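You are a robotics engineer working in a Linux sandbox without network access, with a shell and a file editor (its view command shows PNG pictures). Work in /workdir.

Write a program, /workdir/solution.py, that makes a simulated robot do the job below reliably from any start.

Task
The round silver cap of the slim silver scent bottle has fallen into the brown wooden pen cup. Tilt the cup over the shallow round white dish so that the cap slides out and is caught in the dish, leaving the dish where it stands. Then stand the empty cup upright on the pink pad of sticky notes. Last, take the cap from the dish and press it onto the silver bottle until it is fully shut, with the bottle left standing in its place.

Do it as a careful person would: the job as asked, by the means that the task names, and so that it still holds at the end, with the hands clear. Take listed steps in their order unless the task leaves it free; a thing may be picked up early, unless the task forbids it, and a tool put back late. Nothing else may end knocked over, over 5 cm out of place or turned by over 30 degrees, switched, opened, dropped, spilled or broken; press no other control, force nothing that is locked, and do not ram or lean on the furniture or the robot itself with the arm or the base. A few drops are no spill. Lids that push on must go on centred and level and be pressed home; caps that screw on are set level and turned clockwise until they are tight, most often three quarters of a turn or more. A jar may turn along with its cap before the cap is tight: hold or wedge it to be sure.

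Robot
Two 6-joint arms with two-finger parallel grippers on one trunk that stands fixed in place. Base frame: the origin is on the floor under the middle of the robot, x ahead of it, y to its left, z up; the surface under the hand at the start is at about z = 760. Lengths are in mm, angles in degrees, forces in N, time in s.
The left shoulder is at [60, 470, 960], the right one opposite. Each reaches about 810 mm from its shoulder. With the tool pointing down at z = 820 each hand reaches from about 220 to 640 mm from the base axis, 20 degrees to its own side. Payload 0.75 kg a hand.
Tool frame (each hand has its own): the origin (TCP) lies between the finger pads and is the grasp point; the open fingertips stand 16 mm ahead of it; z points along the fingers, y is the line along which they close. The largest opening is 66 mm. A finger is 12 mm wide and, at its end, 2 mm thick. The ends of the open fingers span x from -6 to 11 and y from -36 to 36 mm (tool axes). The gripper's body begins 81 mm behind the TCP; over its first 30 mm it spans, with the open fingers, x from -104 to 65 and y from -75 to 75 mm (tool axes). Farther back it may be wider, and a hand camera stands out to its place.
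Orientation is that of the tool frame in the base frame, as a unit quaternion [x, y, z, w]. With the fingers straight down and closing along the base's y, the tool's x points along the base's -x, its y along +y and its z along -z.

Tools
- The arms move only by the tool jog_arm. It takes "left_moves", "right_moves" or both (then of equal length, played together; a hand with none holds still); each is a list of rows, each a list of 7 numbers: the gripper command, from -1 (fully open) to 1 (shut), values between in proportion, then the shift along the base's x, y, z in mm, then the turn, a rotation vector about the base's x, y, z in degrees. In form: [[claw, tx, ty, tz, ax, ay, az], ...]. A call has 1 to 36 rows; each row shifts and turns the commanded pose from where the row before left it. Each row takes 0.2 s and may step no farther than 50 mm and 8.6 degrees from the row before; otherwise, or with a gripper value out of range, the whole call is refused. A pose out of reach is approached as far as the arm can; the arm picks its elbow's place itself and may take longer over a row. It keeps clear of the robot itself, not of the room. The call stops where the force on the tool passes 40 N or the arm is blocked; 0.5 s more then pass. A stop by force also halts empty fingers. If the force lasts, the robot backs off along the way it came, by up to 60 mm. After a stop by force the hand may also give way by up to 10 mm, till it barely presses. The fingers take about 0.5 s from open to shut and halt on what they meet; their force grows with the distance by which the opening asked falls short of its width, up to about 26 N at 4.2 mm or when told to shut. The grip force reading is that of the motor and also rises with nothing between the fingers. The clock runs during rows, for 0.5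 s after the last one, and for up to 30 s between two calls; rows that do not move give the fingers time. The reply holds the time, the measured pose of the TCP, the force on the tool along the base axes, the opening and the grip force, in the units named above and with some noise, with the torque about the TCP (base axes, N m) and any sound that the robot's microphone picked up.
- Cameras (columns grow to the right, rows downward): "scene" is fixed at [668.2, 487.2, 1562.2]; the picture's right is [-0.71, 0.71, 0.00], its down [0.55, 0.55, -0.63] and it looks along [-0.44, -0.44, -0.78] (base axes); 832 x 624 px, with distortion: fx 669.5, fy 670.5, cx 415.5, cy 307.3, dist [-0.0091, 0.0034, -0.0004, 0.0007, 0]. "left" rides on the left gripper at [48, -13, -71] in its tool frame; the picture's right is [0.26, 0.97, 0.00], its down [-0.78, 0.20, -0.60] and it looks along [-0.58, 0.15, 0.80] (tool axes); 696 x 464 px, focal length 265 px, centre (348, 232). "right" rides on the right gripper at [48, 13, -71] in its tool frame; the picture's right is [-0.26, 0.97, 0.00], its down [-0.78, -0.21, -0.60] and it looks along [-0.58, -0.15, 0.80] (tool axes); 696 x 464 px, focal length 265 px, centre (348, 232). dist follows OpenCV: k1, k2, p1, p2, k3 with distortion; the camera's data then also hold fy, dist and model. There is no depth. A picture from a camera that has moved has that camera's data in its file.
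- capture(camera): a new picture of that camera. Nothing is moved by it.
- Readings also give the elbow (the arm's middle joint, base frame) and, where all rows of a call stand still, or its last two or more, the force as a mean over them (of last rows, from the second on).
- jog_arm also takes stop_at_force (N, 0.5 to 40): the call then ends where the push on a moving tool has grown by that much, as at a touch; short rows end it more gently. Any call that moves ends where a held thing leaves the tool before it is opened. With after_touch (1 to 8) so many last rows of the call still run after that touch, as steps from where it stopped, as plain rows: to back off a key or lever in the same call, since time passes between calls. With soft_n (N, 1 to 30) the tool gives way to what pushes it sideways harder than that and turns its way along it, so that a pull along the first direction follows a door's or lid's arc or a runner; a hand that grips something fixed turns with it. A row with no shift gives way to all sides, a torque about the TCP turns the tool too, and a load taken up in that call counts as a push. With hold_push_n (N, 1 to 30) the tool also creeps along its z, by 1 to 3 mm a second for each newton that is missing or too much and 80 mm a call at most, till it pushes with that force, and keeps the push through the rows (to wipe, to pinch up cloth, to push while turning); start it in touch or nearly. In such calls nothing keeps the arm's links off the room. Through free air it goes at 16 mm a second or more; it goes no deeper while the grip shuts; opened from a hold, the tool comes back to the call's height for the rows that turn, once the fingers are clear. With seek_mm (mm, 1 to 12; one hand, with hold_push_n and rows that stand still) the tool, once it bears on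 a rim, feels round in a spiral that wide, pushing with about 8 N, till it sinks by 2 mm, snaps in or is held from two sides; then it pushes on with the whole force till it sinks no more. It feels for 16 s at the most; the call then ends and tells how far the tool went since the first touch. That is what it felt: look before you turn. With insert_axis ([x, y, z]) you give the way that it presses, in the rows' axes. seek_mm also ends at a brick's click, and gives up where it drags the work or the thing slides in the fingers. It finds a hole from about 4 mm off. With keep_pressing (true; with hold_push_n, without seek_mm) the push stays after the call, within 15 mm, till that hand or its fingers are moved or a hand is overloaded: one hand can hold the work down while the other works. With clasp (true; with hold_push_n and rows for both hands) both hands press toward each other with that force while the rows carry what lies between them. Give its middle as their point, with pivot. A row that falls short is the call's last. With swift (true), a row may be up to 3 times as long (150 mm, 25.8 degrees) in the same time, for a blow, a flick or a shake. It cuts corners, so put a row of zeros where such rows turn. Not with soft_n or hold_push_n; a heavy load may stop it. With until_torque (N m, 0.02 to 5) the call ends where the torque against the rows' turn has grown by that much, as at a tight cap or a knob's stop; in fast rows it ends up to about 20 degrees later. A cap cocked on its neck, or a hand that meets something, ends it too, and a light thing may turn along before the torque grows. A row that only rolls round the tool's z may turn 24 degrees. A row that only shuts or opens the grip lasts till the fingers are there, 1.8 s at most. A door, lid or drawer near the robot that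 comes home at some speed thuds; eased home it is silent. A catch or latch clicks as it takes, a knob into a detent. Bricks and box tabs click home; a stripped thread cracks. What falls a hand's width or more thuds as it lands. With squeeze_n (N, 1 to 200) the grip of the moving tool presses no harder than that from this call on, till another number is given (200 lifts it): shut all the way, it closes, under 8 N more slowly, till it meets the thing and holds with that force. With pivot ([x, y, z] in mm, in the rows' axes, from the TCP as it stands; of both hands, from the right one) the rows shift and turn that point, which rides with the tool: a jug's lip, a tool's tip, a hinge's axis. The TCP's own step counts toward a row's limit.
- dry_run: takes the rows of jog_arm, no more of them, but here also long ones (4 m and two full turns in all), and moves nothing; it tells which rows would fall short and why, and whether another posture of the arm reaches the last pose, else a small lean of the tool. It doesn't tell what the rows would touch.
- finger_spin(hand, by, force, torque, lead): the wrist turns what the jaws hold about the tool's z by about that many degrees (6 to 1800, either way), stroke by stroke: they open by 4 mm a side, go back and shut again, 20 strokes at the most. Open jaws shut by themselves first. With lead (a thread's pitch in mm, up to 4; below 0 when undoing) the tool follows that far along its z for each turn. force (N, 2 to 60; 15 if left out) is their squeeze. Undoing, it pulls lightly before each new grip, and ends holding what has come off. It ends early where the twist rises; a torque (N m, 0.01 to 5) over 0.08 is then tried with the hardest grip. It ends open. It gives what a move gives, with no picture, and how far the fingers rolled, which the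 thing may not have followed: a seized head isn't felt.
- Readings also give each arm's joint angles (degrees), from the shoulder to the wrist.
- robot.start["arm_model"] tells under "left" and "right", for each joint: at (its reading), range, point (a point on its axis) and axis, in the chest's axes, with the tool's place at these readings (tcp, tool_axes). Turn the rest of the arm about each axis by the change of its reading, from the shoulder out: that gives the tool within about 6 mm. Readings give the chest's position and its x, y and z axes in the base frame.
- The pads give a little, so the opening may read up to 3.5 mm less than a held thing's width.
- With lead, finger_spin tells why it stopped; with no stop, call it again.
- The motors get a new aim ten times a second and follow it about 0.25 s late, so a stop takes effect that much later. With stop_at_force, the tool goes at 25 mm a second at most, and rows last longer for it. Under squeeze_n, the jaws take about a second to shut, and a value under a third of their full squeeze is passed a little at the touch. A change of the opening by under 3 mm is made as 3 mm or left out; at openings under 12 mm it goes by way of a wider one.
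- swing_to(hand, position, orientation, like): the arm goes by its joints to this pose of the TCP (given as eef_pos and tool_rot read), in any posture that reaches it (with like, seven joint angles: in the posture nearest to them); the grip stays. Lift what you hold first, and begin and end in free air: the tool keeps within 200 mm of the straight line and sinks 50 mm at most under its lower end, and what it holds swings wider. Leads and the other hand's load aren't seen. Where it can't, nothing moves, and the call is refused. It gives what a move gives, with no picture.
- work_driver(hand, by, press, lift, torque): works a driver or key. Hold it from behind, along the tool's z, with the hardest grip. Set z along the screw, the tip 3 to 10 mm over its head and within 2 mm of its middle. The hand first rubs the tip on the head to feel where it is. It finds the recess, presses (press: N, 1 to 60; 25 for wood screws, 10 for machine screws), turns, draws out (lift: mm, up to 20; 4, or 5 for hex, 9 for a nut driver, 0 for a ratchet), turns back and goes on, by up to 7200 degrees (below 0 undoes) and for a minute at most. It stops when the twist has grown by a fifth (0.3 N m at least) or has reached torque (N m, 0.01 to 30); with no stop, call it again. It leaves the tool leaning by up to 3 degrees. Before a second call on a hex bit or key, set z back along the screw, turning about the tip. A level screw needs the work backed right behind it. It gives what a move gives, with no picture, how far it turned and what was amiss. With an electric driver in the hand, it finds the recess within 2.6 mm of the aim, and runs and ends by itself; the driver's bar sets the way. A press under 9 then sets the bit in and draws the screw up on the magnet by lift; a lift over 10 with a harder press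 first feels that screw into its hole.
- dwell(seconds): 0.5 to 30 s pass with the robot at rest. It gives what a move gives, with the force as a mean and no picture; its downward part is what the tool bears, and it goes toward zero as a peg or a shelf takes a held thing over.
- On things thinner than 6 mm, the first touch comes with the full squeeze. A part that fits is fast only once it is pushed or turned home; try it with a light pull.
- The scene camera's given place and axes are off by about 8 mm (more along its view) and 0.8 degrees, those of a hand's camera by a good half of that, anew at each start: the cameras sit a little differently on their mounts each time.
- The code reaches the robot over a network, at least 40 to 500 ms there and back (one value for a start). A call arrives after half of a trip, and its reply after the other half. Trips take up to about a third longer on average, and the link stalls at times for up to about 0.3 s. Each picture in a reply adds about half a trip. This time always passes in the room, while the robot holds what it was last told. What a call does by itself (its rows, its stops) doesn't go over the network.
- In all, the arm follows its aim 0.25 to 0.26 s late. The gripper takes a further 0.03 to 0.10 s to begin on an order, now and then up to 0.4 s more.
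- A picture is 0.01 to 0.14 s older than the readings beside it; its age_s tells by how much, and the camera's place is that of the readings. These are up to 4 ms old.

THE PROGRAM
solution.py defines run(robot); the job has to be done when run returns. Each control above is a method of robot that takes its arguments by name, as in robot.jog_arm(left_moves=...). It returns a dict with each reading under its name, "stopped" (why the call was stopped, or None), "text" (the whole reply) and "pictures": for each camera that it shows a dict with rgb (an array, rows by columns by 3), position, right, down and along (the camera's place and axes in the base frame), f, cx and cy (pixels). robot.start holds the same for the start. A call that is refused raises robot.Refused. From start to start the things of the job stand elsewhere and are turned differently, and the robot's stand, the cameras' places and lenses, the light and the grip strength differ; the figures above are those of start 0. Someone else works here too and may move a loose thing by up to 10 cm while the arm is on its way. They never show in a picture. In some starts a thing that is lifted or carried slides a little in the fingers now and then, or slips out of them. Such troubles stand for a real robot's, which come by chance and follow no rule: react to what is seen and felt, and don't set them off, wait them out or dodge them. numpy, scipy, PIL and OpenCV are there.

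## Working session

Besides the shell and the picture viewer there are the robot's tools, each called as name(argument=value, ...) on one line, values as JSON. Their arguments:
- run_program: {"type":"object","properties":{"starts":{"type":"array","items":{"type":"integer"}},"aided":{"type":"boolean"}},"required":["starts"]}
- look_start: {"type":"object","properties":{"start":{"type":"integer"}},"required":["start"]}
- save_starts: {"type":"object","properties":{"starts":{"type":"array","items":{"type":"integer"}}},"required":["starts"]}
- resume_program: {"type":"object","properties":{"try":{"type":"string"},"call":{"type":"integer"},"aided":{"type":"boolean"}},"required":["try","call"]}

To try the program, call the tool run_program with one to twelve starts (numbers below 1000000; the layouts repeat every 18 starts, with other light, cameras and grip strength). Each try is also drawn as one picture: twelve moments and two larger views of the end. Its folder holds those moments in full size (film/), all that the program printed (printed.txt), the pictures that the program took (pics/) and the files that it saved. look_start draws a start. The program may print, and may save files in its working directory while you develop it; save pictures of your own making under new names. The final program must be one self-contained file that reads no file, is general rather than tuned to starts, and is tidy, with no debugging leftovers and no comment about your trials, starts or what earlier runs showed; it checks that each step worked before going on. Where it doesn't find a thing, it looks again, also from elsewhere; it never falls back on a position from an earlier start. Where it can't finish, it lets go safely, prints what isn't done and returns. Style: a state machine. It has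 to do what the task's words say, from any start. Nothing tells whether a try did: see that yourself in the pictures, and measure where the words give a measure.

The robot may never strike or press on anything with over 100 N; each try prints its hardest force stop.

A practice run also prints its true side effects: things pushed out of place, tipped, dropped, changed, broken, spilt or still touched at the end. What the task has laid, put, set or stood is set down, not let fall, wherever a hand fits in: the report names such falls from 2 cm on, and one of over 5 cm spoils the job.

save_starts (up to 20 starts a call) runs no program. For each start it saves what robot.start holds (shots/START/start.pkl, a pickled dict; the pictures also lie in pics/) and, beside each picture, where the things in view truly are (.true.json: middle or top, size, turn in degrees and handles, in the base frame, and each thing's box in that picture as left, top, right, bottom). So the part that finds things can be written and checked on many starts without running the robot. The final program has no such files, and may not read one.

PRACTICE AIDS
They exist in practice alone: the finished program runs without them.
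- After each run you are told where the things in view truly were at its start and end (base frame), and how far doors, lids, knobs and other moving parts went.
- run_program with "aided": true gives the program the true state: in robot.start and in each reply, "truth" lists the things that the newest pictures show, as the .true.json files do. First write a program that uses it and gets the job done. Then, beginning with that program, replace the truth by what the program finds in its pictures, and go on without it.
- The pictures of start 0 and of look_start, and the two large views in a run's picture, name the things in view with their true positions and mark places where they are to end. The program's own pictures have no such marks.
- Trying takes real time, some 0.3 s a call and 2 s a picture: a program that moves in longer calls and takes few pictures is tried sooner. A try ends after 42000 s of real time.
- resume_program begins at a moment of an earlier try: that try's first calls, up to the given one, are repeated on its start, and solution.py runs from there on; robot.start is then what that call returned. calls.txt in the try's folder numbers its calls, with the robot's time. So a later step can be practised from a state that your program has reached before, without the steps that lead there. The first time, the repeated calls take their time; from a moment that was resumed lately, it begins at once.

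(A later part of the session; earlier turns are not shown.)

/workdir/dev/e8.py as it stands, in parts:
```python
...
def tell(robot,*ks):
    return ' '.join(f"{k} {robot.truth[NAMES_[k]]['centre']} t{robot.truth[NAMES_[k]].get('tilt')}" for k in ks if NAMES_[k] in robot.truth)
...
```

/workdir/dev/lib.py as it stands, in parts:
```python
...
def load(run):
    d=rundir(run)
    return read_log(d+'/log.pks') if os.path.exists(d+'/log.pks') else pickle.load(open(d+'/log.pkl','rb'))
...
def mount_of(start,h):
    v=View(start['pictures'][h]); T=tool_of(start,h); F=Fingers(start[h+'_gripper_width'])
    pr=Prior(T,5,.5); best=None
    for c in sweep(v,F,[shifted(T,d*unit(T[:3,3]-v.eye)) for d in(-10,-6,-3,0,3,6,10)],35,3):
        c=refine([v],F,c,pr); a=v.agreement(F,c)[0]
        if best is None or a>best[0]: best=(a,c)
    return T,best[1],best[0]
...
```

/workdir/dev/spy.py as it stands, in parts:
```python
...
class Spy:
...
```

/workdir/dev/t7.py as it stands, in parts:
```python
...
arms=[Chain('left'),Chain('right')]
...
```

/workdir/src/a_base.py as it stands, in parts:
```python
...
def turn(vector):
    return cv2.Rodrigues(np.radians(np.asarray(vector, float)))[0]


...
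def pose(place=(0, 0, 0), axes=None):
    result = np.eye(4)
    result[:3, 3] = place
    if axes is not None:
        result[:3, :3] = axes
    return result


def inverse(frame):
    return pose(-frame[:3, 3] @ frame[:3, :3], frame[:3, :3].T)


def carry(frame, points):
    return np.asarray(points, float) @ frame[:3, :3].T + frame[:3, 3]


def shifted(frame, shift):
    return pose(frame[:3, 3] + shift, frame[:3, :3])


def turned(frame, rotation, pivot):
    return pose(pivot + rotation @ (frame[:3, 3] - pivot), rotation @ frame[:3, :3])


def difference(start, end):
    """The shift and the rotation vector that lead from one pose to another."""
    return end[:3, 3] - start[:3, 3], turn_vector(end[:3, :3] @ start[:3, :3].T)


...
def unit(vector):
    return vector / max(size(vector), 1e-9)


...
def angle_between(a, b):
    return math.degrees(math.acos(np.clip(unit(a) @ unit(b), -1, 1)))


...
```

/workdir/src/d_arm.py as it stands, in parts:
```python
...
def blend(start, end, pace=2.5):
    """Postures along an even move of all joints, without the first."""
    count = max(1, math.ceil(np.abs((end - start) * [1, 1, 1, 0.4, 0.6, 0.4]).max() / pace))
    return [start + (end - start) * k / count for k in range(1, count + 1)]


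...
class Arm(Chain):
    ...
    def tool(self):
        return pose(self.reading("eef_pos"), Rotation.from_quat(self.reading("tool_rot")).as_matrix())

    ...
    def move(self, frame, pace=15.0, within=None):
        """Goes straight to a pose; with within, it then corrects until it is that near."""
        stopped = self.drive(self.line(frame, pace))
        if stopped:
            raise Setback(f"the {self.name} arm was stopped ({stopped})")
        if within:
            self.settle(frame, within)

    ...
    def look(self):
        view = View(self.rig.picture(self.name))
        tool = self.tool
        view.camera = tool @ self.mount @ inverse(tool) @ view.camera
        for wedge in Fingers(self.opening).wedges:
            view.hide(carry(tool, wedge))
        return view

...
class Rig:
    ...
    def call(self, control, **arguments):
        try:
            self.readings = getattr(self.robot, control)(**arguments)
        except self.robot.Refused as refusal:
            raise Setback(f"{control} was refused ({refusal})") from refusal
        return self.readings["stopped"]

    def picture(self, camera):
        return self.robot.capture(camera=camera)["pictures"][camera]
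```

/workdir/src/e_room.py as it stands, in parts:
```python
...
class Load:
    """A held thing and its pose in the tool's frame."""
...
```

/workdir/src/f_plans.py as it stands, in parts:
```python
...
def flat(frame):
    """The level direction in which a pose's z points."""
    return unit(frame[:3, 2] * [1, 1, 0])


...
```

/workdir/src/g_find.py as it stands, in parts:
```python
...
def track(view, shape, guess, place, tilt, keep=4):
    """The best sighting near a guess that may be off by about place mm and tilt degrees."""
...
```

```bash
cd /workdir; cat src/e_room.py src/f_plans.py src/g_find.py src/h_table.py
```

```text
# ---------------------------------------------------------------- keeping clear

def finger_corners(opening):
    """Points on both fingers in the tool's frame, and the room that each of them needs."""
    depths = np.array([16, 8, 0, -8, -16, -27, -38, -50, -70])
    sides = np.interp(depths, [-70, -25, 16], [-28, -17, -3]), np.interp(depths, [-70, -15, 16], [28, 14.5, 8.5])
    faces = np.interp(depths, [-70, -25, -10], [6, 4, 0]), np.interp(depths, [-50, -15, 16], [30, 15.5, 2.5])
    points = np.vstack([np.c_[x, sign * (opening / 2 + y), depths] for x in sides for y in faces for sign in (1, -1)])
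    return points, np.interp(points[:, 2], [-50, -15, 16], [8, 4, 1])


class Load:
    """A held thing and its pose in the tool's frame."""

    def __init__(self, shape, frame):
        self.shape, self.frame = shape, frame
        rings = np.linspace(0, shape.height, 2 + int(shape.height / 20))
        radii = np.interp(rings, shape.profile[:, 1], shape.profile[:, 0])
        self.points = carry(frame, np.vstack([shape.hull] + [ring_points(r, z, 12)[0] for r, z in zip(radii, rings)]))

    def tool_for(self, frame):
        """The tool's pose that puts the thing at the given pose."""
        return frame @ inverse(self.frame)


class Room:
    """What a hand has to keep clear of: the table, the robot's own deck, the things of the
    job, and the unknown clutter that may stand behind them."""
    DECK_EDGE, DECK_TOP = 195.0, 835.0
    LOW_CLUTTER, TALL_CLUTTER = 12.0, 130.0

    def __init__(self, things):
        self.things = {shape: inverse(frame) for shape, frame in things.items()}
        self.back = max(frame[0, 3] for frame in things.values()) + 90

    def distances(self, points, skip=()):
        x, z = points[..., 0], points[..., 2]
        found = np.minimum(z - TABLE, np.maximum(x - self.DECK_EDGE, z - self.DECK_TOP))
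        found = np.minimum(found, np.maximum(self.back - x, z - TABLE - self.TALL_CLUTTER))
        for shape, into in self.things.items():
            if shape not in skip:
                found = np.minimum(found, shape.distance(carry(into, points)))
        return found

    def clearance(self, arm, path, opening=66.0, load=None, touching=()):
        """The least room to spare along a path; fingers and load may meet the things in touching."""
        links = [arm.links(posture) for posture in path]
        tools = np.array([tool for _, _, tool in links])
        forearm = np.array([np.linspace(wrist, elbow, 8) for elbow, wrist, _ in links])

        def placed(points):
            return points @ tools[:, :3, :3].transpose(0, 2, 1) + tools[:, None, :3, 3]

        body = placed(arm.body)
        fingers, needs = finger_corners(opening)
        spare = [self.distances(body) - 8, body[..., 2] - TABLE - self.LOW_CLUTTER, self.distances(forearm) - 45,
                 self.distances(placed(fingers), touching) - needs]
        if load:
            spare.append(self.distances(placed(load.points), touching))
        return min(float(gaps.min()) for gaps in spare)


def raised(arm, posture, lift):
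    """A posture with the tool higher up, drawn in towards the shoulder as far as need be."""
    frame = arm.forward(posture)
    inward = unit((arm.shoulder - arm.links(posture)[1]) * [1, 1, 0])
    for draw in (0, 20, 50):
        found = arm.posture(shifted(frame, UP * lift + inward * draw), posture)
        if found is not None:
            return found
    return posture - [0, lift / 8, 0, 0, 0, 0]


def route(arm, room, start, goal, opening=66.0, load=None, steepest=180.0):
    """A path through free air, over whatever is in the way, or None."""
    ends = min(room.clearance(arm, [posture], opening, load) for posture in (start, goal))
    best, best_merit = None, -math.inf
    for first, last in ((0, 0), (40, 0), (0, 40), (40, 40), (100, 0), (0, 100), (100, 40), (40, 100), (100, 100),
                        (170, 100), (100, 170), (170, 170)):
        corners = [start, *[raised(arm, p, lift) for p, lift in ((start, first), (goal, last)) if lift], goal]
        path = [posture for a, b in zip(corners, corners[1:]) for posture in blend(a, b)]
        if load and max(angle_between((arm.forward(p) @ load.frame)[:3, 2], UP) for p in path) > steepest:
            continue
        spare = room.clearance(arm, path, opening, load)
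        midway = room.clearance(arm, path[3:-3], opening, load) if len(path) > 6 else math.inf
        merit = min(spare - ends, 0) * (ends < 25) + min(midway, 30) - 0.15 * len(path)
        if spare > min(ends - 2, 6) and merit > best_merit:
            best, best_merit = path, merit
            if midway >= 30 and spare > min(ends - 2, 20):
                break
    return best


# ---------------------------------------------------------------- plans

class Move:
    """A straight approach that an arm can make: its first posture, its poses and its merit."""

    def __init__(self, arm, path, spare):
        self.arm, self.path, self.spare = arm, path, spare
        self.start, self.end = arm.forward(path[0]), arm.forward(path[-1])
        leeway = min(arm.leeway(posture) for posture in path)
        wrist = min(abs(posture[4]) for posture in path)
        twist = abs(path[-1][3]) + abs(path[-1][5])
        self.merit = min(spare, 8) + 0.3 * min(leeway, 30) + 0.5 * min(wrist, 25) - 0.01 * twist


def feasible(arm, room, frames, opening, load=None, touching=(), least=0.0):
    """The better way for an arm to run through the poses with room to spare, or None."""
    if not arm.postures(frames[-1], 8):
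        return None
    moves = []
    for start in arm.postures(frames[0], 6):
        path = arm.trace(frames[1:], start, 6)
        if path and min(abs(posture[4]) for posture in [start, *path]) > arm.STRAIGHT_WRIST + 2:
            spare = moves[0].spare if moves else room.clearance(arm, [start, *path], opening, load, touching)
            if spare < least:
                return None
            moves.append(Move(arm, [start, *path], spare))
    return best_of(moves)


def best_of(plans):
    return max((plan for plan in plans if plan), key=lambda plan: plan.merit, default=None)


def flat(frame):
    """The level direction in which a pose's z points."""
    return unit(frame[:3, 2] * [1, 1, 0])


def cup_approach(grasp):
    return [shifted(grasp, UP * rise - flat(grasp) * back) for back, rise in ((75, 14), (50, 6), (25, 2), (0, 0))]


def cup_grasps(arm, room, cup):
    """Grasps from the side, low down where the cup is slim, with the fingers on two of its corners."""
    radial = arm.radial(cup[:3, 3])
    for side, skew, (pitch, height) in itertools.product(range(6), (0, -5, 5), ((36, 30), (33, 34), (40, 32))):
        heading = heading_of(cup[:3, 0]) + 60 * side + skew
        if abs(wrap(heading - radial)) > 85:
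            continue
        axes = aim(heading, pitch)
        grasp = pose(cup[:3, 3] + UP * height - axes @ [3, 0, 4], axes)
        frames = cup_approach(grasp)
        move = feasible(arm, room, frames, 66, touching=[CUP])
        if move and arm.trace([shifted(grasp, UP * 20)], move.path[-1], 6):
            move.merit -= 0.5 * abs(skew) + 0.2 * abs(pitch - 35)
            yield move


def cup_stand(arm, room, load, pad):
    """How to set the held cup down on the pad and draw the hand away."""
    upright = align(load.frame[:3, 2], UP)
    moves = []
    for heading in arm.radial(pad[:3, 3]) + np.arange(-75, 76, 15):
        axes = about_z(heading - heading_of(upright[:, 2])) @ upright
        down = pose(pad[:3, 3] + UP * PAD.height - axes @ load.frame[:3, 3], axes)
        move = feasible(arm, room, [shifted(down, UP * rise) for rise in (30, 15, 0)], 54, load, touching=[PAD])
        away = move and arm.trace(cup_approach(down)[::-1], move.path[-1], 6)
        if away and room.clearance(arm, away) > 0 and min(abs(posture[4]) for posture in away) > arm.STRAIGHT_WRIST:
            moves.append(move)
    return best_of(moves)


def tipped(load, heading, pitch, side, tilt):
    """The tool's axes at which the held cup leans by tilt, rolled over to the given side."""
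    axis = load.frame[:3, 2]
    lowest = min(pitch, 178 - tilt - math.degrees(math.asin(-axis[2])))
    down = math.radians(lowest)
    cosine = (math.cos(math.radians(tilt)) + axis[2] * math.sin(down)) / (math.hypot(*axis[:2]) * math.cos(down))
    return aim(heading, lowest, side * math.degrees(math.acos(np.clip(cosine, -1, 1))) - heading_of(-axis))


def cup_pour(arm, room, load, dish, tilts, short=30.0):
    """A roll of the cup through the tilts, with its lip low over the near side of the dish."""
    mouth = carry(load.frame, UP * CUP.height)
    moves = []
    radial = arm.radial(dish[:3, 3])
    for heading, pitch, side in itertools.product(radial + np.arange(-60, 61, 15), (0, 8, 16, 22), (1, -1)):
        way = unit(tipped(load, heading, pitch, side, SLIDING_TILT) @ load.frame[:3, 2] * [1, 1, 0])
        frames, heights = [], []
        for tilt in tilts:
            axes = tipped(load, heading, pitch, side, tilt)
            axis = axes @ load.frame[:3, 2]
            lip = axes @ mouth + unit(axis * axis[2] - UP) * 25
            height = np.interp(tilt, [50, 90, 110], [150, 65, 33])
            frame = pose(dish[:3, 3] - way * short + UP * height - lip, axes)
            points = carry(frame, np.vstack([arm.body, load.points]))
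            for _ in range(3):
                rise = max(0.0, 11 - room.distances(points, [BOTTLE]).min())
                frame, points, height = shifted(frame, UP * rise), points + UP * rise, height + rise
            frames.append(frame)
            heights.append(height)
        move = feasible(arm, room, frames, 54, load, least=-1.5)
        if move:
            move.drop = np.interp(SLIDING_TILT, tilts, heights)
            move.merit -= move.drop + 0.3 * heights[-1]
            move.heights, move.way, move.info = heights, way, (heading - radial, pitch, side)
            moves.append(move)
    return best_of(moves)


SLIDING_TILT = 122.0
# ---------------------------------------------------------------- finding things

class Sighting:
    """A pose fitted to a picture, how well it fits, and how much of the outline was in sight."""

    def __init__(self, view, shape, frame):
        self.frame = frame
        self.fit, self.share = view.agreement(shape, frame)
        self.merit = self.fit * math.sqrt(self.share)


def standing(frame):
    """The same place and turn, upright on the table."""
    axes = align(frame[:3, 2], UP) @ frame[:3, :3]
    return pose((*frame[:2, 3], TABLE), axes)


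def colour_fits(view, shape, frame):
    """Whether the thing has its own colour, judged against the table round about."""
    inner = view.region(carry(frame, shape.middle + (shape.hull - shape.middle) * 0.75)) * view.free
    if not inner.any():
        return False
    red, green, blue = (np.median(view.image[inner > 0], 0) + 2) / view.white
    if shape is CUP:
        return red > 1.3 * green and green < 0.55
    if shape is PAD:
        return red > 1.14 * green and blue > 1.05 * green and green > 0.2
    return 0.88 < red / green < 1.2 and 0.88 < blue / green < 1.05 and green > (0.55 if shape is DISH else 0.3)


def turns_of(shape, step=15):
    return [about_z(angle) for angle in range(0, 360 // shape.sides, step)] if isinstance(shape, Prism) else [np.eye(3)]


def search(view, shape, near=None, within=140.0, foot=TABLE, turns=None):
    """Sightings of a thing anywhere on the near part of the table, or round a place; best first."""
    spacing = 56 if view.fixed else 36
    rows, columns = view.free.shape
    seeds = []
    for pixel in itertools.product(range(spacing // 2, columns, spacing), range(spacing // 2, rows, spacing)):
        place = view.at_height(np.array(pixel), foot + shape.middle[2])
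        margin = spacing * size(place - view.eye) / view.focal[0]
        if on_work_area(place, margin) and (near is None or size(place[:2] - near[:2]) < within + margin):
            seeds += [pose(place - axes @ shape.middle, axes) for axes in turns or turns_of(shape)]
    found = []
    for seed in sweep(view, shape, seeds, spacing // 2 + 3, 200, 1.0):
        middle = carry(seed, shape.middle)
        seed = shifted(seed, view.at_height(view.pixels(middle), foot + shape.middle[2]) - middle)
        known = any(size(seed[:2, 3] - sighting.frame[:2, 3]) < 12 for sighting in found)
        if not known and on_work_area(seed[:3, 3]) and colour_fits(view, shape, seed):
            prior = Prior(seed, [12, 12, 3], 0.7) if view.fixed else Prior(seed, [15, 15, 8], 2.5)
            found.append(Sighting(view, shape, refine([view], shape, seed, prior, (4, 3, 2, 1.5))))
            if len(found) == 12:
                break
    return sorted(found, key=lambda sighting: -sighting.merit)


def on_work_area(place, margin=0.0):
    return 215 - margin < place[0] < 740 + margin and -400 - margin < place[1] < 700 + margin


def track(view, shape, guess, place, tilt, keep=4):
    """The best sighting near a guess that may be off by about place mm and tilt degrees."""
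    middle = carry(guess, shape.middle)
    distance = size(middle - view.eye)
    reach = int(np.clip(2 * place * view.focal[0] / distance, 6, 90))
    depths = np.linspace(-1.5 * place, 1.5 * place, 1 + 2 * int(1.5 * place / (0.03 * distance) + 0.5))
    seeds = [shifted(guess, unit(middle - view.eye) * (depth - depths.mean())) for depth in depths]
    if tilt > 4:
        leans = [view.camera[:3, :3] @ lean for lean in 1.2 * tilt * np.vstack([np.eye(3), -np.eye(3)])]
        seeds += [turned(seed, turn(lean), middle) for seed in seeds for lean in leans]
    prior = Prior(guess, place, tilt)
    sightings = [Sighting(view, shape, refine([view], shape, seed, prior))
                 for seed in [guess, *sweep(view, shape, seeds, reach, keep)]]
    return max(sightings, key=lambda sighting: sighting.merit - 0.01 * size(prior.misfit(shape, sighting.frame)) ** 2)


# ---------------------------------------------------------------- what stands where

GOOD_FIT = {CUP: 0.6, DISH: 0.62, PAD: 0.5, BOTTLE: 0.5, CAP: 0.5}
NAMES = {CUP: "cup", DISH: "dish", PAD: "pad", BOTTLE: "bottle", CAP: "cap"}


class Layout:
    """The places of the things. The scene camera sees them all with much the same error,
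    which is learnt whenever a hand camera measures one of them from close by."""

    def __init__(self, rig):
        self.rig = rig
        self.places = {}
        self.error = np.zeros(3)

    def __getitem__(self, shape):
        return self.places[shape]

    def room(self, without=()):
        return Room({shape: frame for shape, frame in self.places.items() if shape not in without})

    def measured(self, shape, frame):
        """Takes in a close measurement of a thing that has not moved."""
        shift = (frame[:3, 3] - self.places[shape][:3, 3]) * [1, 1, 0]
        self.error += shift
        self.places = {each: shifted(place, shift) for each, place in self.places.items()}

    def scene(self, held=None):
        """A picture of the scene camera with the arms, and the hull of what they hold, masked out."""
        view = View(self.rig.picture("scene"))
        view.camera = shifted(view.camera, self.error)
        for arm in self.rig.arms:
            for part in arm.parts():
                view.hide(part, 8)
        if held is not None:
            view.hide(held, 8)
        return view

    def find(self, view, shape, near=None):
        """Looks for a thing and notes its place. Gives whether it was found beyond doubt."""
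        foot = TABLE
        sightings = search(view, shape, near, foot=foot)
        if not sightings or sightings[0].merit < GOOD_FIT[shape]:
            return False
        self.places[shape] = standing(sightings[0].frame)
        return True

    def recheck(self, view, shapes):
        """Follows things that were moved. Gives those that were, or that are gone."""
        moved = []
        for shape in shapes:
            before = self.places[shape]
            if view.agreement(shape, before)[1] < 0.5:
                continue
            seen = track(view, shape, before, 5, 0.7, keep=2)
            if seen.fit > GOOD_FIT[shape] - 0.1 and size(seen.frame[:2, 3] - before[:2, 3]) < 14:
                continue
            if self.find(view, shape, before[:3, 3]) and size(self.places[shape][:2, 3] - before[:2, 3]) > 10:
                moved.append(shape)
        return moved
```

```bash
cd /workdir; cat dev/lib.py dev/spy.py dev/mont.py dev/e8.py; ls runs 2>/dev/null | head -40
```

```text
import sys,glob,pickle,json,types,time,os
import numpy as np, cv2
np.set_printoptions(suppress=True,linewidth=200,precision=2)
def source(): return ''.join(open(f).read() for f in sorted(glob.glob('/workdir/src/[a-z]_*.py')))
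S=types.ModuleType('S'); exec(compile(source(),'src','exec'),S.__dict__)
globals().update({k:v for k,v in S.__dict__.items() if not k.startswith('__')})
def rundir(run):
    r,_,s=str(run).partition('_'); return glob.glob(f'/workdir/runs/{int(r):03d}_'+(f'start{s}' if s else '*'))[0]
from spy import Spy,read_log
def load(run):
    d=rundir(run)
    return read_log(d+'/log.pks') if os.path.exists(d+'/log.pks') else pickle.load(open(d+'/log.pkl','rb'))
def shot(s):
    d=pickle.load(open(f'/workdir/shots/{s}/start.pkl','rb'))
    return d,{t['name']:t for c in('left','right','scene') for t in json.load(open(f'/workdir/shots/{s}/pics/000_{c}.true.json'))['things']}
S_NAMES=S.NAMES if hasattr(S,'NAMES') else None
NAMES=dict(cup='wooden pen cup',dish='trinket dish',pad='sticky notes',bottle='silver scent bottle',cap='silver bottle cap')
def tpose(t): return pose([*t['centre'][:2],t['foot_top_z'][0]],about_z(t['yaw']))
def draw(view,items,at=None,z=3,w=400,h=400,text='',gamma=1):
    im=np.clip(255*(view.image[:,:,::-1]/255)**gamma,0,255).astype(np.uint8); im[view.free==0]//=2
    c=view.pixels(np.array(at,float)) if at is not None else np.array(im.shape[1::-1])/2
    o=np.array([w/2,h/2])-c*z; im=cv2.warpAffine(im,np.c_[np.eye(2)*z,o],(w,h),flags=cv2.INTER_CUBIC)
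    for k,(sh,f) in enumerate(items):
        _,u,_=view.outline(sh,f)
        for a in u[view.shows(u)]: cv2.circle(im,tuple(((a*z+o)*16).astype(int)),14,[(0,255,0),(0,0,255),(255,128,0),(0,255,255)][k%4],-1,cv2.LINE_AA,4)
    cv2.putText(im,text,(4,16),0,.5,(0,255,255),1,cv2.LINE_AA); return im
def sheet(ims,cols,path='/workdir/tmp/m.png'):
    ims=list(ims)
    while len(ims)%cols: ims.append(np.zeros_like(ims[0]))
    cv2.imwrite(path,np.vstack([np.hstack(ims[i:i+cols]) for i in range(0,len(ims),cols)]))
def tool_of(read,h): return pose(read[h+'_eef_pos'],Rotation.from_quat(read[h+'_tool_rot']).as_matrix())
def mount_of(start,h):
    v=View(start['pictures'][h]); T=tool_of(start,h); F=Fingers(start[h+'_gripper_width'])
    pr=Prior(T,5,.5); best=None
    for c in sweep(v,F,[shifted(T,d*unit(T[:3,3]-v.eye)) for d in(-10,-6,-3,0,3,6,10)],35,3):
        c=refine([v],F,c,pr); a=v.agreement(F,c)[0]
        if best is None or a>best[0]: best=(a,c)
    return T,best[1],best[0]
def hand_view(l,corr):
    h=l['cam']; T=tool_of(l['read'],h); v=View(l['pic']); v.camera=T@corr@inverse(T)@v.camera
    for w in Fingers(l['read'][h+'_gripper_width']).wedges: v.hide(carry(T,w))
    return v
"""Wraps the robot so that every call and picture is logged (development only)."""
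import pickle,numpy as np,cv2,os
class Spy:
    def __init__(s,robot):
        s._r=robot; s.start=robot.start; s.Refused=robot.Refused; s.truth={}; s.tag=''; s.last=robot.start; s.n=0; s.calls=0; s.f=open('log.pks','wb'); s.note(robot.start)
        if 'left_eef_pos' in s.start:
            for c,p in s.start.get('pictures',{}).items(): s.dump(c,p,s.start)
    def note(s,r):
        for t in r.get('truth') or []: s.truth[t['name']]=t
    def dump(s,c,p,r):
        q=dict(p); q['rgb']=cv2.imencode('.png',np.asarray(p['rgb']),[cv2.IMWRITE_PNG_COMPRESSION,1])[1]
        pickle.dump(dict(tag=s.tag,cam=c,pic=q,truth=r.get('truth'),call=s.calls,read={k:v for k,v in s.last.items() if k not in('pictures','truth','text')}),s.f); s.f.flush(); s.n+=1
    def __getattr__(s,name):
        def f(**kw):
            r=getattr(s._r,name)(**kw); s.note(r); s.calls+=1
            if name=='capture': s.dump(kw['camera'],r['pictures'][kw['camera']],r)
            elif 'left_eef_pos' in r:
                s.last=r
                snd=[l for l in r['text'].split('\n') if any(w in l.lower() for w in('sound','heard','click','thud','microph'))]
                if snd or r['stopped']: print('   [call',s.calls,r['stopped'],snd,']')
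            return r
        return f
def read_log(path):
    out=[]
    with open(path,'rb') as f:
        while True:
            try: l=pickle.load(f)
            except Exception: break
            l['pic']['rgb']=cv2.imdecode(l['pic']['rgb'],1); out.append(l)
    return out
from lib import *
def grid(ims,cols,w=660):
    out=[]
    for im in ims:
        s=min(w/im.shape[1],w*2/3/im.shape[0]); t=cv2.resize(im,None,fx=s,fy=s,interpolation=cv2.INTER_AREA if s<1 else cv2.INTER_CUBIC)
        c=np.zeros((int(w*2/3)+1,w+1,3),np.uint8); c[:t.shape[0],:t.shape[1]]=t; out.append(c)
    while len(out)%cols: out.append(np.zeros_like(out[0]))
    return np.vstack([np.hstack(out[i:i+cols]) for i in range(0,len(out),cols)])
if __name__=='__main__':
    # usage: mont.py cols RUN[_start]:python-filter ...   (filter on i, tag, cam, n)
    cols=int(sys.argv[1]); ims=[]
    for a in sys.argv[2:]:
        r,e=a.split(':',1); L=load(r)
        for i,l in enumerate(L):
            if eval(e,dict(i=i,tag=l['tag'],cam=l['cam'],n=len(L))):
                im=np.ascontiguousarray(l['pic']['rgb'][:,:,::-1]); cv2.putText(im,f"{r} {i} {l['tag']}",(5,22),0,0.8,(0,255,0),2); ims.append(im)
    cv2.imwrite('/workdir/tmp/m.png',grid(ims,cols,min(696,1800//cols)))
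import sys; sys.path.insert(0,'/workdir/dev')
from lib import *
PARK=np.array([0,-35,120,0,80,0.])
TILTS=[50,70,90,100,110,116,122,128,134]
def travel(arm,room,goal,opening=66,load=None,steepest=180):
    path=route(arm,room,arm.joints,goal,opening,load,steepest); assert path,'no route'; arm.run(path)
def tell(robot,*ks):
    return ' '.join(f"{k} {robot.truth[NAMES_[k]]['centre']} t{robot.truth[NAMES_[k]].get('tilt')}" for k in ks if NAMES_[k] in robot.truth)
NAMES_=dict(cup='wooden pen cup',dish='trinket dish',pad='sticky notes',bottle='silver scent bottle',cap='silver bottle cap')
def run(robot):
    so=sys.stdout; sys.stdout=open('dbg.txt','w',buffering=1)
    try: go(Spy(robot))
    finally: sys.stdout=so
def go(robot):
    rig=Rig(robot); lay=Layout(rig)
    for arm in rig.arms: print('mount',round(arm.calibrate(robot.start['pictures'][arm.name]),2),arm.mount[:3,3]); arm.run(blend(arm.joints,PARK,4))
    v=lay.scene()
    for sh in(CUP,DISH,PAD,BOTTLE):
        if not lay.find(v,sh): print('NOT FOUND',S.NAMES[sh]); lay.places[sh]=tpose(robot.truth[NAMES_[S.NAMES[sh]]])
    for attempt in range(3):
        rest=lay.room([CUP]); plans=[]
        for arm in rig.arms:
            g=best_of(cup_grasps(arm,lay.room(),lay[CUP]))
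            if g:
                load=Load(CUP,inverse(g.end)@lay[CUP]); p=cup_pour(arm,rest,load,lay[DISH],TILTS); d=cup_stand(arm,rest,load,lay[PAD])
                if p and d: g.merit+=p.merit+d.merit; plans.append(g)
        g=best_of(plans); arm=g.arm; rel=inverse(g.end)@lay[CUP]
        travel(arm,lay.room(),g.path[0]); robot.tag='standoff'
        mv=lay.recheck(lay.scene(),[CUP,DISH,PAD,BOTTLE]); print('moved',[S.NAMES[m] for m in mv])
        if not mv: break
    seen=lay[CUP]; heading=heading_of(g.end[:3,2]); pitch=-math.degrees(math.asin(g.end[2,2]))
    for k,sig in zip((1,2,3,3),(12,4,3,2)):
        robot.tag='appr'; s=track(arm.look(),CUP,seen,sig,2.5); seen=s.frame
        up=align(UP,seen[:3,2]); grasp=pose(seen[:3,3],up@lay[CUP][:3,:3])@inverse(rel)
        print('cup',round(s.fit,2),round(s.share,2),seen[:3,3],turn_vector(up),'yaw',round(wrap(heading_of(seen[:3,0])-heading_of(lay[CUP][:3,0]),60)),tell(robot,'cup'))
        arm.move(cup_approach(grasp)[k],8,within=2)
    lay.measured(CUP,seen); print('scene error',lay.error)
    arm.grip(0); print('grip',arm.opening,arm.reading('grip_force'))
    arm.move(shifted(arm.tool,UP*20),8); robot.tag='held'
    s=track(arm.look(),CUP,arm.tool@rel,4,5); load=Load(CUP,inverse(arm.tool)@s.frame); print('held',round(s.fit,2),difference(rel,load.frame),arm.opening,tell(robot,'cup'))
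    rest=lay.room([CUP]); p=cup_pour(arm,rest,load,lay[DISH],TILTS); print('pour',p.info,np.round(p.heights),heading_of(p.way),p.path[-1])
    travel(arm,rest,p.path[0],54,load,70)
    mv=lay.recheck(lay.scene(carry(arm.tool,load.points)),[DISH,PAD,BOTTLE]); print('moved',[S.NAMES[m] for m in mv],'dish',lay[DISH][:3,3],tell(robot,'dish'))
    if mv: p=cup_pour(arm,rest,load,lay[DISH],TILTS); travel(arm,lay.room([CUP]),p.path[0],54,load,70)
    for t,q in zip(TILTS[1:],p.path[1:]):
        arm.run(blend(arm.joints,q,2 if t<105 else 1))
        if t==100: arm.settle(arm.forward(q),3)
        if t>=100:
            robot.tag=f'tau{t}'; rig.picture('scene'); c=arm.tool@load.frame
            print(t,'err',difference(arm.forward(q),arm.tool)[0],'pred',carry(c,CUP.middle),round(angle_between(c[:3,2],UP)),tell(robot,'cup','cap'),arm.opening)
            if t in(100,122,134): arm.look()
    arm.move(shifted(arm.tool,UP*20),8)
    back=[raised(arm,q,20) for q in p.path[-3::-2]]
    arm.run([x for a,b in zip([arm.joints]+back,back) for x in blend(a,b)])
    robot.tag='held2'; s=track(arm.look(),CUP,arm.tool@load.frame,4,5); l2=Load(CUP,inverse(arm.tool)@s.frame); print('held',round(s.fit,2),difference(load.frame,l2.frame),arm.opening); load=l2
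    d=cup_stand(arm,rest,load,lay[PAD]); travel(arm,rest,d.path[0],54,load)
    robot.tag='overpad'; mv=lay.recheck(lay.scene(carry(arm.tool,load.points)),[DISH,PAD,BOTTLE]); print('moved',[S.NAMES[m] for m in mv],tell(robot,'cap','dish','pad','cup'))
    if mv: d=cup_stand(arm,lay.room([CUP]),load,lay[PAD]); travel(arm,lay.room([CUP]),d.path[0],54,load)
    seen=lay[PAD]; rel=inverse(seen)@d.end
    for rise,sig in((18,8),(8,5),(0,3)):
        robot.tag='pad'; v=arm.look(); v.hide(carry(arm.tool,load.points),4); s=track(v,PAD,seen,sig,2)
        print('pad',round(s.fit,2),round(s.share,2),s.frame[:3,3],turn_vector(align(UP,s.frame[:3,2])),'foot',(arm.tool@load.frame)[:3,3],tell(robot,'cup'),robot.truth[NAMES_['cup']]['foot_top_z'])
        if s.fit>.5 and s.share>.15: seen=s.frame
        arm.move(shifted(pose(seen[:3,3],align(UP,seen[:3,2])@lay[PAD][:3,:3])@rel,UP*rise),5,within=2 if rise else None)
    robot.tag='down'; arm.look(); print('down',tell(robot,'cup'),robot.truth[NAMES_['cup']]['foot_top_z'])
    arm.grip(66); arm.move(cup_approach(arm.tool)[0],8); robot.tag='stood'; arm.look(); print('stood',tell(robot,'cup','pad','cap'))
    lay.places[CUP]=shifted(lay[PAD],UP*10); room=lay.room()
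    D=lay[DISH][:3,3]
    for a in rig.arms:
        if a is not arm: travel(arm,room,PARK)
    robot.tag='clear'; rig.picture('scene')
    arm=min(rig.arms,key=lambda a:size(a.shoulder-D))
    for dh,pt,dist in((0,75,130),(0,75,60),(50,75,60),(-50,75,60),(0,60,60)):
        ax=aim(arm.radial(D)+dh,pt); F=pose(D+UP*20-ax[:,2]*dist+ax[:,0]*(dist*.6-10),ax); q=arm.posture(F,arm.joints)
        if q is None or room.clearance(arm,[q])<0: print('skip',dh,pt); continue
        travel(arm,room,q); robot.tag=f'cap {dh} {pt} {dist}'; arm.look()
    print('end',tell(robot,'cap','dish'),'call',robot.calls); travel(arm,room,PARK)
002_start0
003_start0
004_start0
005_start3
006_start0
007_start0
008_start0
009_start0
010_start0
010_start5
010_start9
011_start5
012_start0
012_start3
```

View /workdir/start0/pics/000_scene.png

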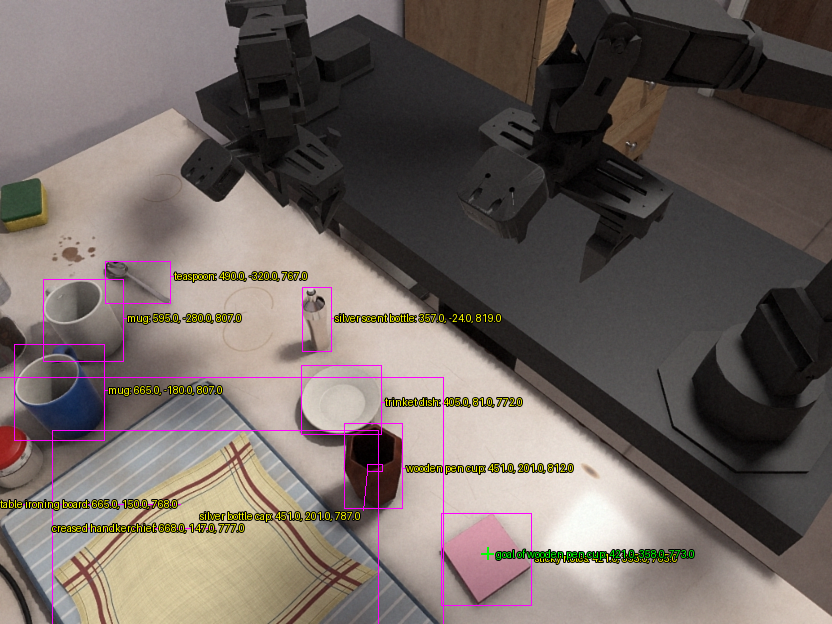

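```bash
cd /workdir; ls runs/012_start3 runs/012_start3/film; cat runs/012_start3/dbg.txt; cat runs/012_start3/calls.txt | cut -c1-150 | sed -n 25,50p; python3 -c "
import json
for t in json.load(open('shots/3/pics/000_scene.true.json'))['things']: print(t)
"
```

```text
runs/012_start3:
calls.txt
dbg.txt
film
film.png
log.pks
pics
printed.txt
solution.py

runs/012_start3/film:
00_0s.png
01_8s.png
02_26s.png
03_37s.png
04_44s.png
05_50s.png
06_59s.png
07_73s.png
08_88s.png
09_94s.png
10_115s.png
11_123s.png
mount 1.29 [-2.13 -0.52  1.49]
mount 1.41 [ 3.92  5.51 -3.87]
moved []
cup 1.23 1.0 [426.31 149.64 752.52] [-0.05  1.53  0.  ] yaw 0 cup [423.0, 146.0, 812.0] t0
cup 1.2 1.0 [427.16 149.15 753.51] [-0.18  1.23  0.  ] yaw 0 cup [423.0, 146.0, 812.0] t0
cup 1.09 1.0 [426.82 148.69 754.33] [0.22 1.19 0.  ] yaw 2 cup [423.0, 146.0, 812.0] t0
cup 1.27 0.71 [426.67 148.56 754.95] [0.12 1.93 0.  ] yaw 1 cup [423.0, 146.0, 812.0] t0
scene error [ 3.78 -1.68  0.  ]
grip 55.2 20.7
held 1.3 (array([ 0.25, -0.23, -1.71]), array([-0.62, -0.49, -0.81])) 55.2 cup [423.0, 149.0, 829.0] t0
pour (np.float64(-30.0), 22, -1) [150. 108.  65.  49.  41.  41.  46.  53.  59.] 83.34071100300814 [ 43.09  49.74  79.08 121.5   42.88  28.01]
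moved [] dish [469.29  -5.16 760.  ] dish [466.0, -8.0, 772.0] t0
100 err [ 0.9   0.76 -1.65] pred [438.24 -72.05 841.1 ] 100 cup [436.0, -67.0, 838.0] t98 cap [420.0, -88.0, 829.0] t105 54.5
110 err [0.33 0.24 0.5 ] pred [446.95 -70.69 843.31] 110 cup [444.0, -66.0, 840.0] t107 cap [420.0, -88.0, 829.0] t105 54.5
116 err [-0.19 -1.04  1.31] pred [453.14 -69.99 847.9 ] 116 cup [450.0, -65.0, 844.0] t114 cap [420.0, -88.0, 829.0] t105 54.5
122 err [ 0.4   0.56 -2.  ] pred [462.55 -65.41 852.93] 122 cup [459.0, -61.0, 849.0] t120 cap [420.0, -88.0, 829.0] t105 54.5
128 err [ 1.39 -1.85 -2.61] pred [464.72 -62.65 862.23] 128 cup [461.0, -59.0, 857.0] t126 cap [420.0, -88.0, 829.0] t105 54.5
134 err [-0.01  0.68 -2.84] pred [463.73 -54.55 870.76] 134 cup [459.0, -51.0, 865.0] t132 cap [420.0, -88.0, 829.0] t105 54.5
held 1.27 (array([-5.97,  0.24, -2.36]), array([ 1.06, -2.09,  0.4 ])) 54.3
moved [] cap [420.0, -88.0, 829.0] t105 dish [466.0, -8.0, 772.0] t0 pad [443.0, 295.0, 765.0] t0 cup [439.0, 296.0, 864.0] t5
pad 0.78 0.27 [453.58 298.62 749.88] [ 0.48 -0.18  0.  ] foot [444.74 299.37 800.89] cup [439.0, 296.0, 863.0] t5 [807.0, 919.0]
pad 1.09 0.26 [453.74 299.94 749.03] [ 0.58 -0.2   0.  ] foot [453.71 299.14 777.19] cup [448.0, 296.0, 840.0] t5 [784.0, 896.0]
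pad 1.07 0.31 [451.92 299.83 751.67] [-0.39 -0.03  0.  ] foot [455.17 299.   767.19] cup [449.0, 295.0, 830.0] t5 [774.0, 886.0]
down cup [447.0, 298.0, 824.0] t4 [769.0, 880.0]
stood cup [450.0, 296.0, 822.0] t0 pad [443.0, 295.0, 765.0] t0 cap [420.0, -88.0, 829.0] t105
end cap [420.0, -88.0, 829.0] t105 dish [466.0, -8.0, 772.0] t0 call 74
25 40.2 s jog_arm
26 41.6 s jog_arm
27 41.6 s capture
28 41.8 s capture
29 44.1 s jog_arm
30 44.2 s capture
31 46.1 s jog_arm
32 46.1 s capture
33 48.6 s jog_arm
34 48.7 s capture
35 48.9 s capture
36 50.4 s jog_arm
37 50.4 s capture
38 52.1 s jog_arm
39 52.2 s capture
40 52.4 s capture
41 53.7 s jog_arm
42 59.1 s jog_arm
43 59.2 s capture
44 62.9 s jog_arm
45 64.2 s swing_to
46 65.2 s swing_to
47 67.6 s jog_arm
48 67.7 s capture
49 68.0 s capture
50 69.8 s jog_arm
{'name': 'wooden pen cup', 'centre': [423.0, 146.0, 812.0], 'size': [77.0, 67.0, 105.0], 'yaw': -28.0, 'tilt': 0, 'foot_top_z': [760.0, 865.0], 'box': [443, 379, 522, 474]}
{'name': 'trinket dish', 'centre': [466.0, -8.0, 772.0], 'size': [110.0, 110.0, 24.0], 'yaw': 115.0, 'tilt': 0, 'foot_top_z': [760.0, 784.0], 'box': [280, 365, 382, 457]}
{'name': 'sticky notes', 'centre': [443.0, 295.0, 765.0], 'size': [76.0, 76.0, 10.0], 'yaw': -96.0, 'tilt': 0, 'foot_top_z': [760.0, 770.0], 'box': [549, 482, 654, 589]}
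{'name': 'silver scent bottle', 'centre': [471.0, -178.0, 819.0], 'size': [35.0, 35.0, 118.0], 'yaw': -50.0, 'tilt': 0, 'foot_top_z': [760.0, 878.0], 'box': [171, 291, 217, 368]}
{'name': 'silver bottle cap', 'centre': [423.0, 146.0, 787.0], 'size': [25.0, 25.0, 38.0], 'yaw': -29.0, 'tilt': 0, 'foot_top_z': [768.0, 806.0], 'box': [471, 424, 488, 428]}
```

```bash
cd /workdir; cat dev/t7.py; cat > dev/e9.py <<'EOF'
import sys; sys.path.insert(0,'/workdir/dev')
from lib import *
from e8 import tell
def run(robot):
    robot=Spy(robot); rig=Rig(robot); rig.call('dwell',seconds=0.5); arm=rig.arms[0]
    L=load('12_3'); l=[l for l in L if l['cam']=='left'][0]
    T,F,_=mount_of(dict(l['read'],pictures={'left':l['pic']}),'left'); arm.mount=inverse(F)@T
    arm.claw=1.0
    q134=arm.joints
    rel=inverse(pose(UP*30-aim(0,36)@[3,0,4],aim(0,36)))
    s=track(arm.look(),CUP,arm.tool@rel,6,5); ld=Load(CUP,inverse(arm.tool)@s.frame); print('held',s.fit,difference(rel,ld.frame))
    back=[np.array(q,float) for q in([45.1,50.5,73.8,103.5,31.7,41.7],[47.2,50.3,77.2,110.6,31.3,7.7],[48.1,49.7,79.3,113.7,31.1,-10.6])]
    for q in back:
        arm.run(blend(arm.joints,q,1)); rig.picture('scene'); c=arm.tool@ld.frame
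        print(round(angle_between(c[:3,2],UP)),'axis',c[:3,2],tell(robot,'cup','cap'))
    for q in back[-2::-1]+[q134]:
        arm.run(blend(arm.joints,q,1))
    rig.picture('scene'); c=arm.tool@ld.frame
    print(round(angle_between(c[:3,2],UP)),'axis',c[:3,2],tell(robot,'cup','cap'))
    for k in range(5):
        c=arm.tool@ld.frame; ax=c[:3,2]; lip=carry(c,UP*105)+unit(ax*ax[2]-UP)*25
        F=shifted(turned(arm.tool,turn(unit(np.cross(UP,ax))*5),lip),UP*3+flat(c)*4)
        arm.move(F,3); rig.call('dwell',seconds=0.5); rig.picture('scene'); c=arm.tool@ld.frame
        print(round(angle_between(c[:3,2],UP)),'lip',lip,'low',carry(arm.tool,arm.body)[:,2].min().round(),arm.joints,tell(robot,'cup','cap'))
EOF
cp dev/e9.py solution.py
```

```text
from lib import *
arms=[Chain('left'),Chain('right')]
for a in arms: a.STRAIGHT_WRIST=8
SH=dict(cup=CUP,dish=DISH,pad=PAD,bottle=BOTTLE)
for s in range(18):
    st,tr=shot(s); W={SH[k]:tpose(tr[NAMES[k]]) for k in SH}; room=Room(W); rest=Room({k:v for k,v in W.items() if k is not CUP})
    for arm in arms:
        t=time.time(); g=best_of(cup_grasps(arm,room,W[CUP]))
        if not g: continue
        load=Load(CUP,inverse(g.end)@W[CUP]); t1=time.time()
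        p=cup_pour(arm,rest,load,W[DISH],[50,70,90,100,110,116,122,128,134]); t2=time.time(); d=cup_stand(arm,rest,load,W[PAD])
        print(s,arm.name,'grasp',round(g.merit,1),round(g.spare,1),g.path[-1].round(),'pour',p and (round(p.merit),np.round(p.info),np.round(p.heights[4:]),round(p.spare,1),round(heading_of(p.way)),p.path[-1].round()),'stand',d and round(d.merit,1),np.round([t1-t,t2-t1,time.time()-t2],2))
```

resume_program(try="012_start3", call=40, aided=true)

```text
start 3: the program ran to its end; ended at 87 s after 27 calls; force stops 0; side effects: chrome scent/cap tipped; wood cup tipped; wood cup is still touched; picture: runs/013_start3/film.png
truly, at the start (base frame, mm): wooden pen cup middle [423.0, 146.0, 812.0], turned -28.0 degrees; trinket dish middle [466.0, -8.0, 772.0], turned 115.0 degrees; sticky notes middle [443.0, 295.0, 765.0], turned -96.0 degrees; silver scent bottle middle [471.0, -178.0, 819.0], turned -50.0 degrees; silver bottle cap middle [423.0, 146.0, 787.0], turned -29.0 degrees
truly, at the end (base frame, mm): wooden pen cup middle [463.0, -11.0, 884.0], turned -73.0 degrees; trinket dish middle [466.0, -8.0, 772.0], turned 115.0 degrees; sticky notes middle [443.0, 295.0, 765.0], turned -96.0 degrees; silver scent bottle middle [471.0, -178.0, 819.0], turned -50.0 degrees; silver bottle cap middle [469.0, 2.0, 780.0], turned -35.0 degrees; creased handkerchief middle [768.0, 47.0, 777.0], its own corners [[626.0, 185.0, 778.0], [628.0, -74.0, 780.0], [893.0, -80.0, 777.0], [891.0, 179.0, 781.0]], 100% lying open; table ironing board middle [765.0, 50.0, 768.0], turned -90.0 degrees; mug middle [765.0, -280.0, 807.0], turned -125.0 degrees; mug middle [695.0, -380.0, 807.0], turned -80.0 degrees; teaspoon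 middle [590.0, -420.0, 767.0], turned -78.0 degrees
truly, parts that move: dial turns from 0 (shut) to 355 (open) degrees: 0 at the start, 0 to 0 on the way, 0 at the end
held 1.2899700092989757 (array([ 0.26, -0.2 , -2.49]), array([ 0.57,  1.55, -0.58]))
122 axis [ 0.09  0.85 -0.52] cup [459.0, -58.0, 851.0] t120 cap [451.0, -42.0, 826.0] t118
110 axis [ 0.44  0.83 -0.34] cup [446.0, -69.0, 848.0] t108 cap [451.0, -42.0, 826.0] t118
100 axis [ 0.58  0.8  -0.17] cup [438.0, -69.0, 841.0] t98 cap [451.0, -50.0, 820.0] t97
133 axis [ 0.05  0.73 -0.68] cup [461.0, -54.0, 867.0] t132 cap [452.0, -43.0, 839.0] t130
138 lip [466.56 -32.56 815.67] low 792.0 [ 42.23  49.84  81.49 127.26  48.02  23.92] cup [460.0, -44.0, 869.0] t140 cap [452.0, -43.0, 839.0] t130
   [call 16 None ['heard: thud'] ]
143 lip [465.75 -27.64 818.66] low 791.0 [ 41.09  50.12  83.39 130.99  54.29  21.63] cup [461.0, -35.0, 876.0] t145 cap [469.0, 2.0, 780.0] t90
148 lip [466.21 -23.38 824.2 ] low 787.0 [ 40.36  50.8   84.87 134.53  59.97  19.72] cup [461.0, -28.0, 880.0] t150 cap [469.0, 2.0, 780.0] t90
153 lip [466.01 -20.3  827.75] low 783.0 [ 39.44  52.01  85.43 137.04  66.06  18.81] cup [463.0, -20.0, 884.0] t156 cap [469.0, 2.0, 780.0] t90
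158 lip [467.57 -16.74 831.89] low 776.0 [ 38.68  53.49  86.07 139.25  71.84  18.1 ] cup [463.0, -11.0, 884.0] t160 cap [469.0, 2.0, 780.0] t90
```

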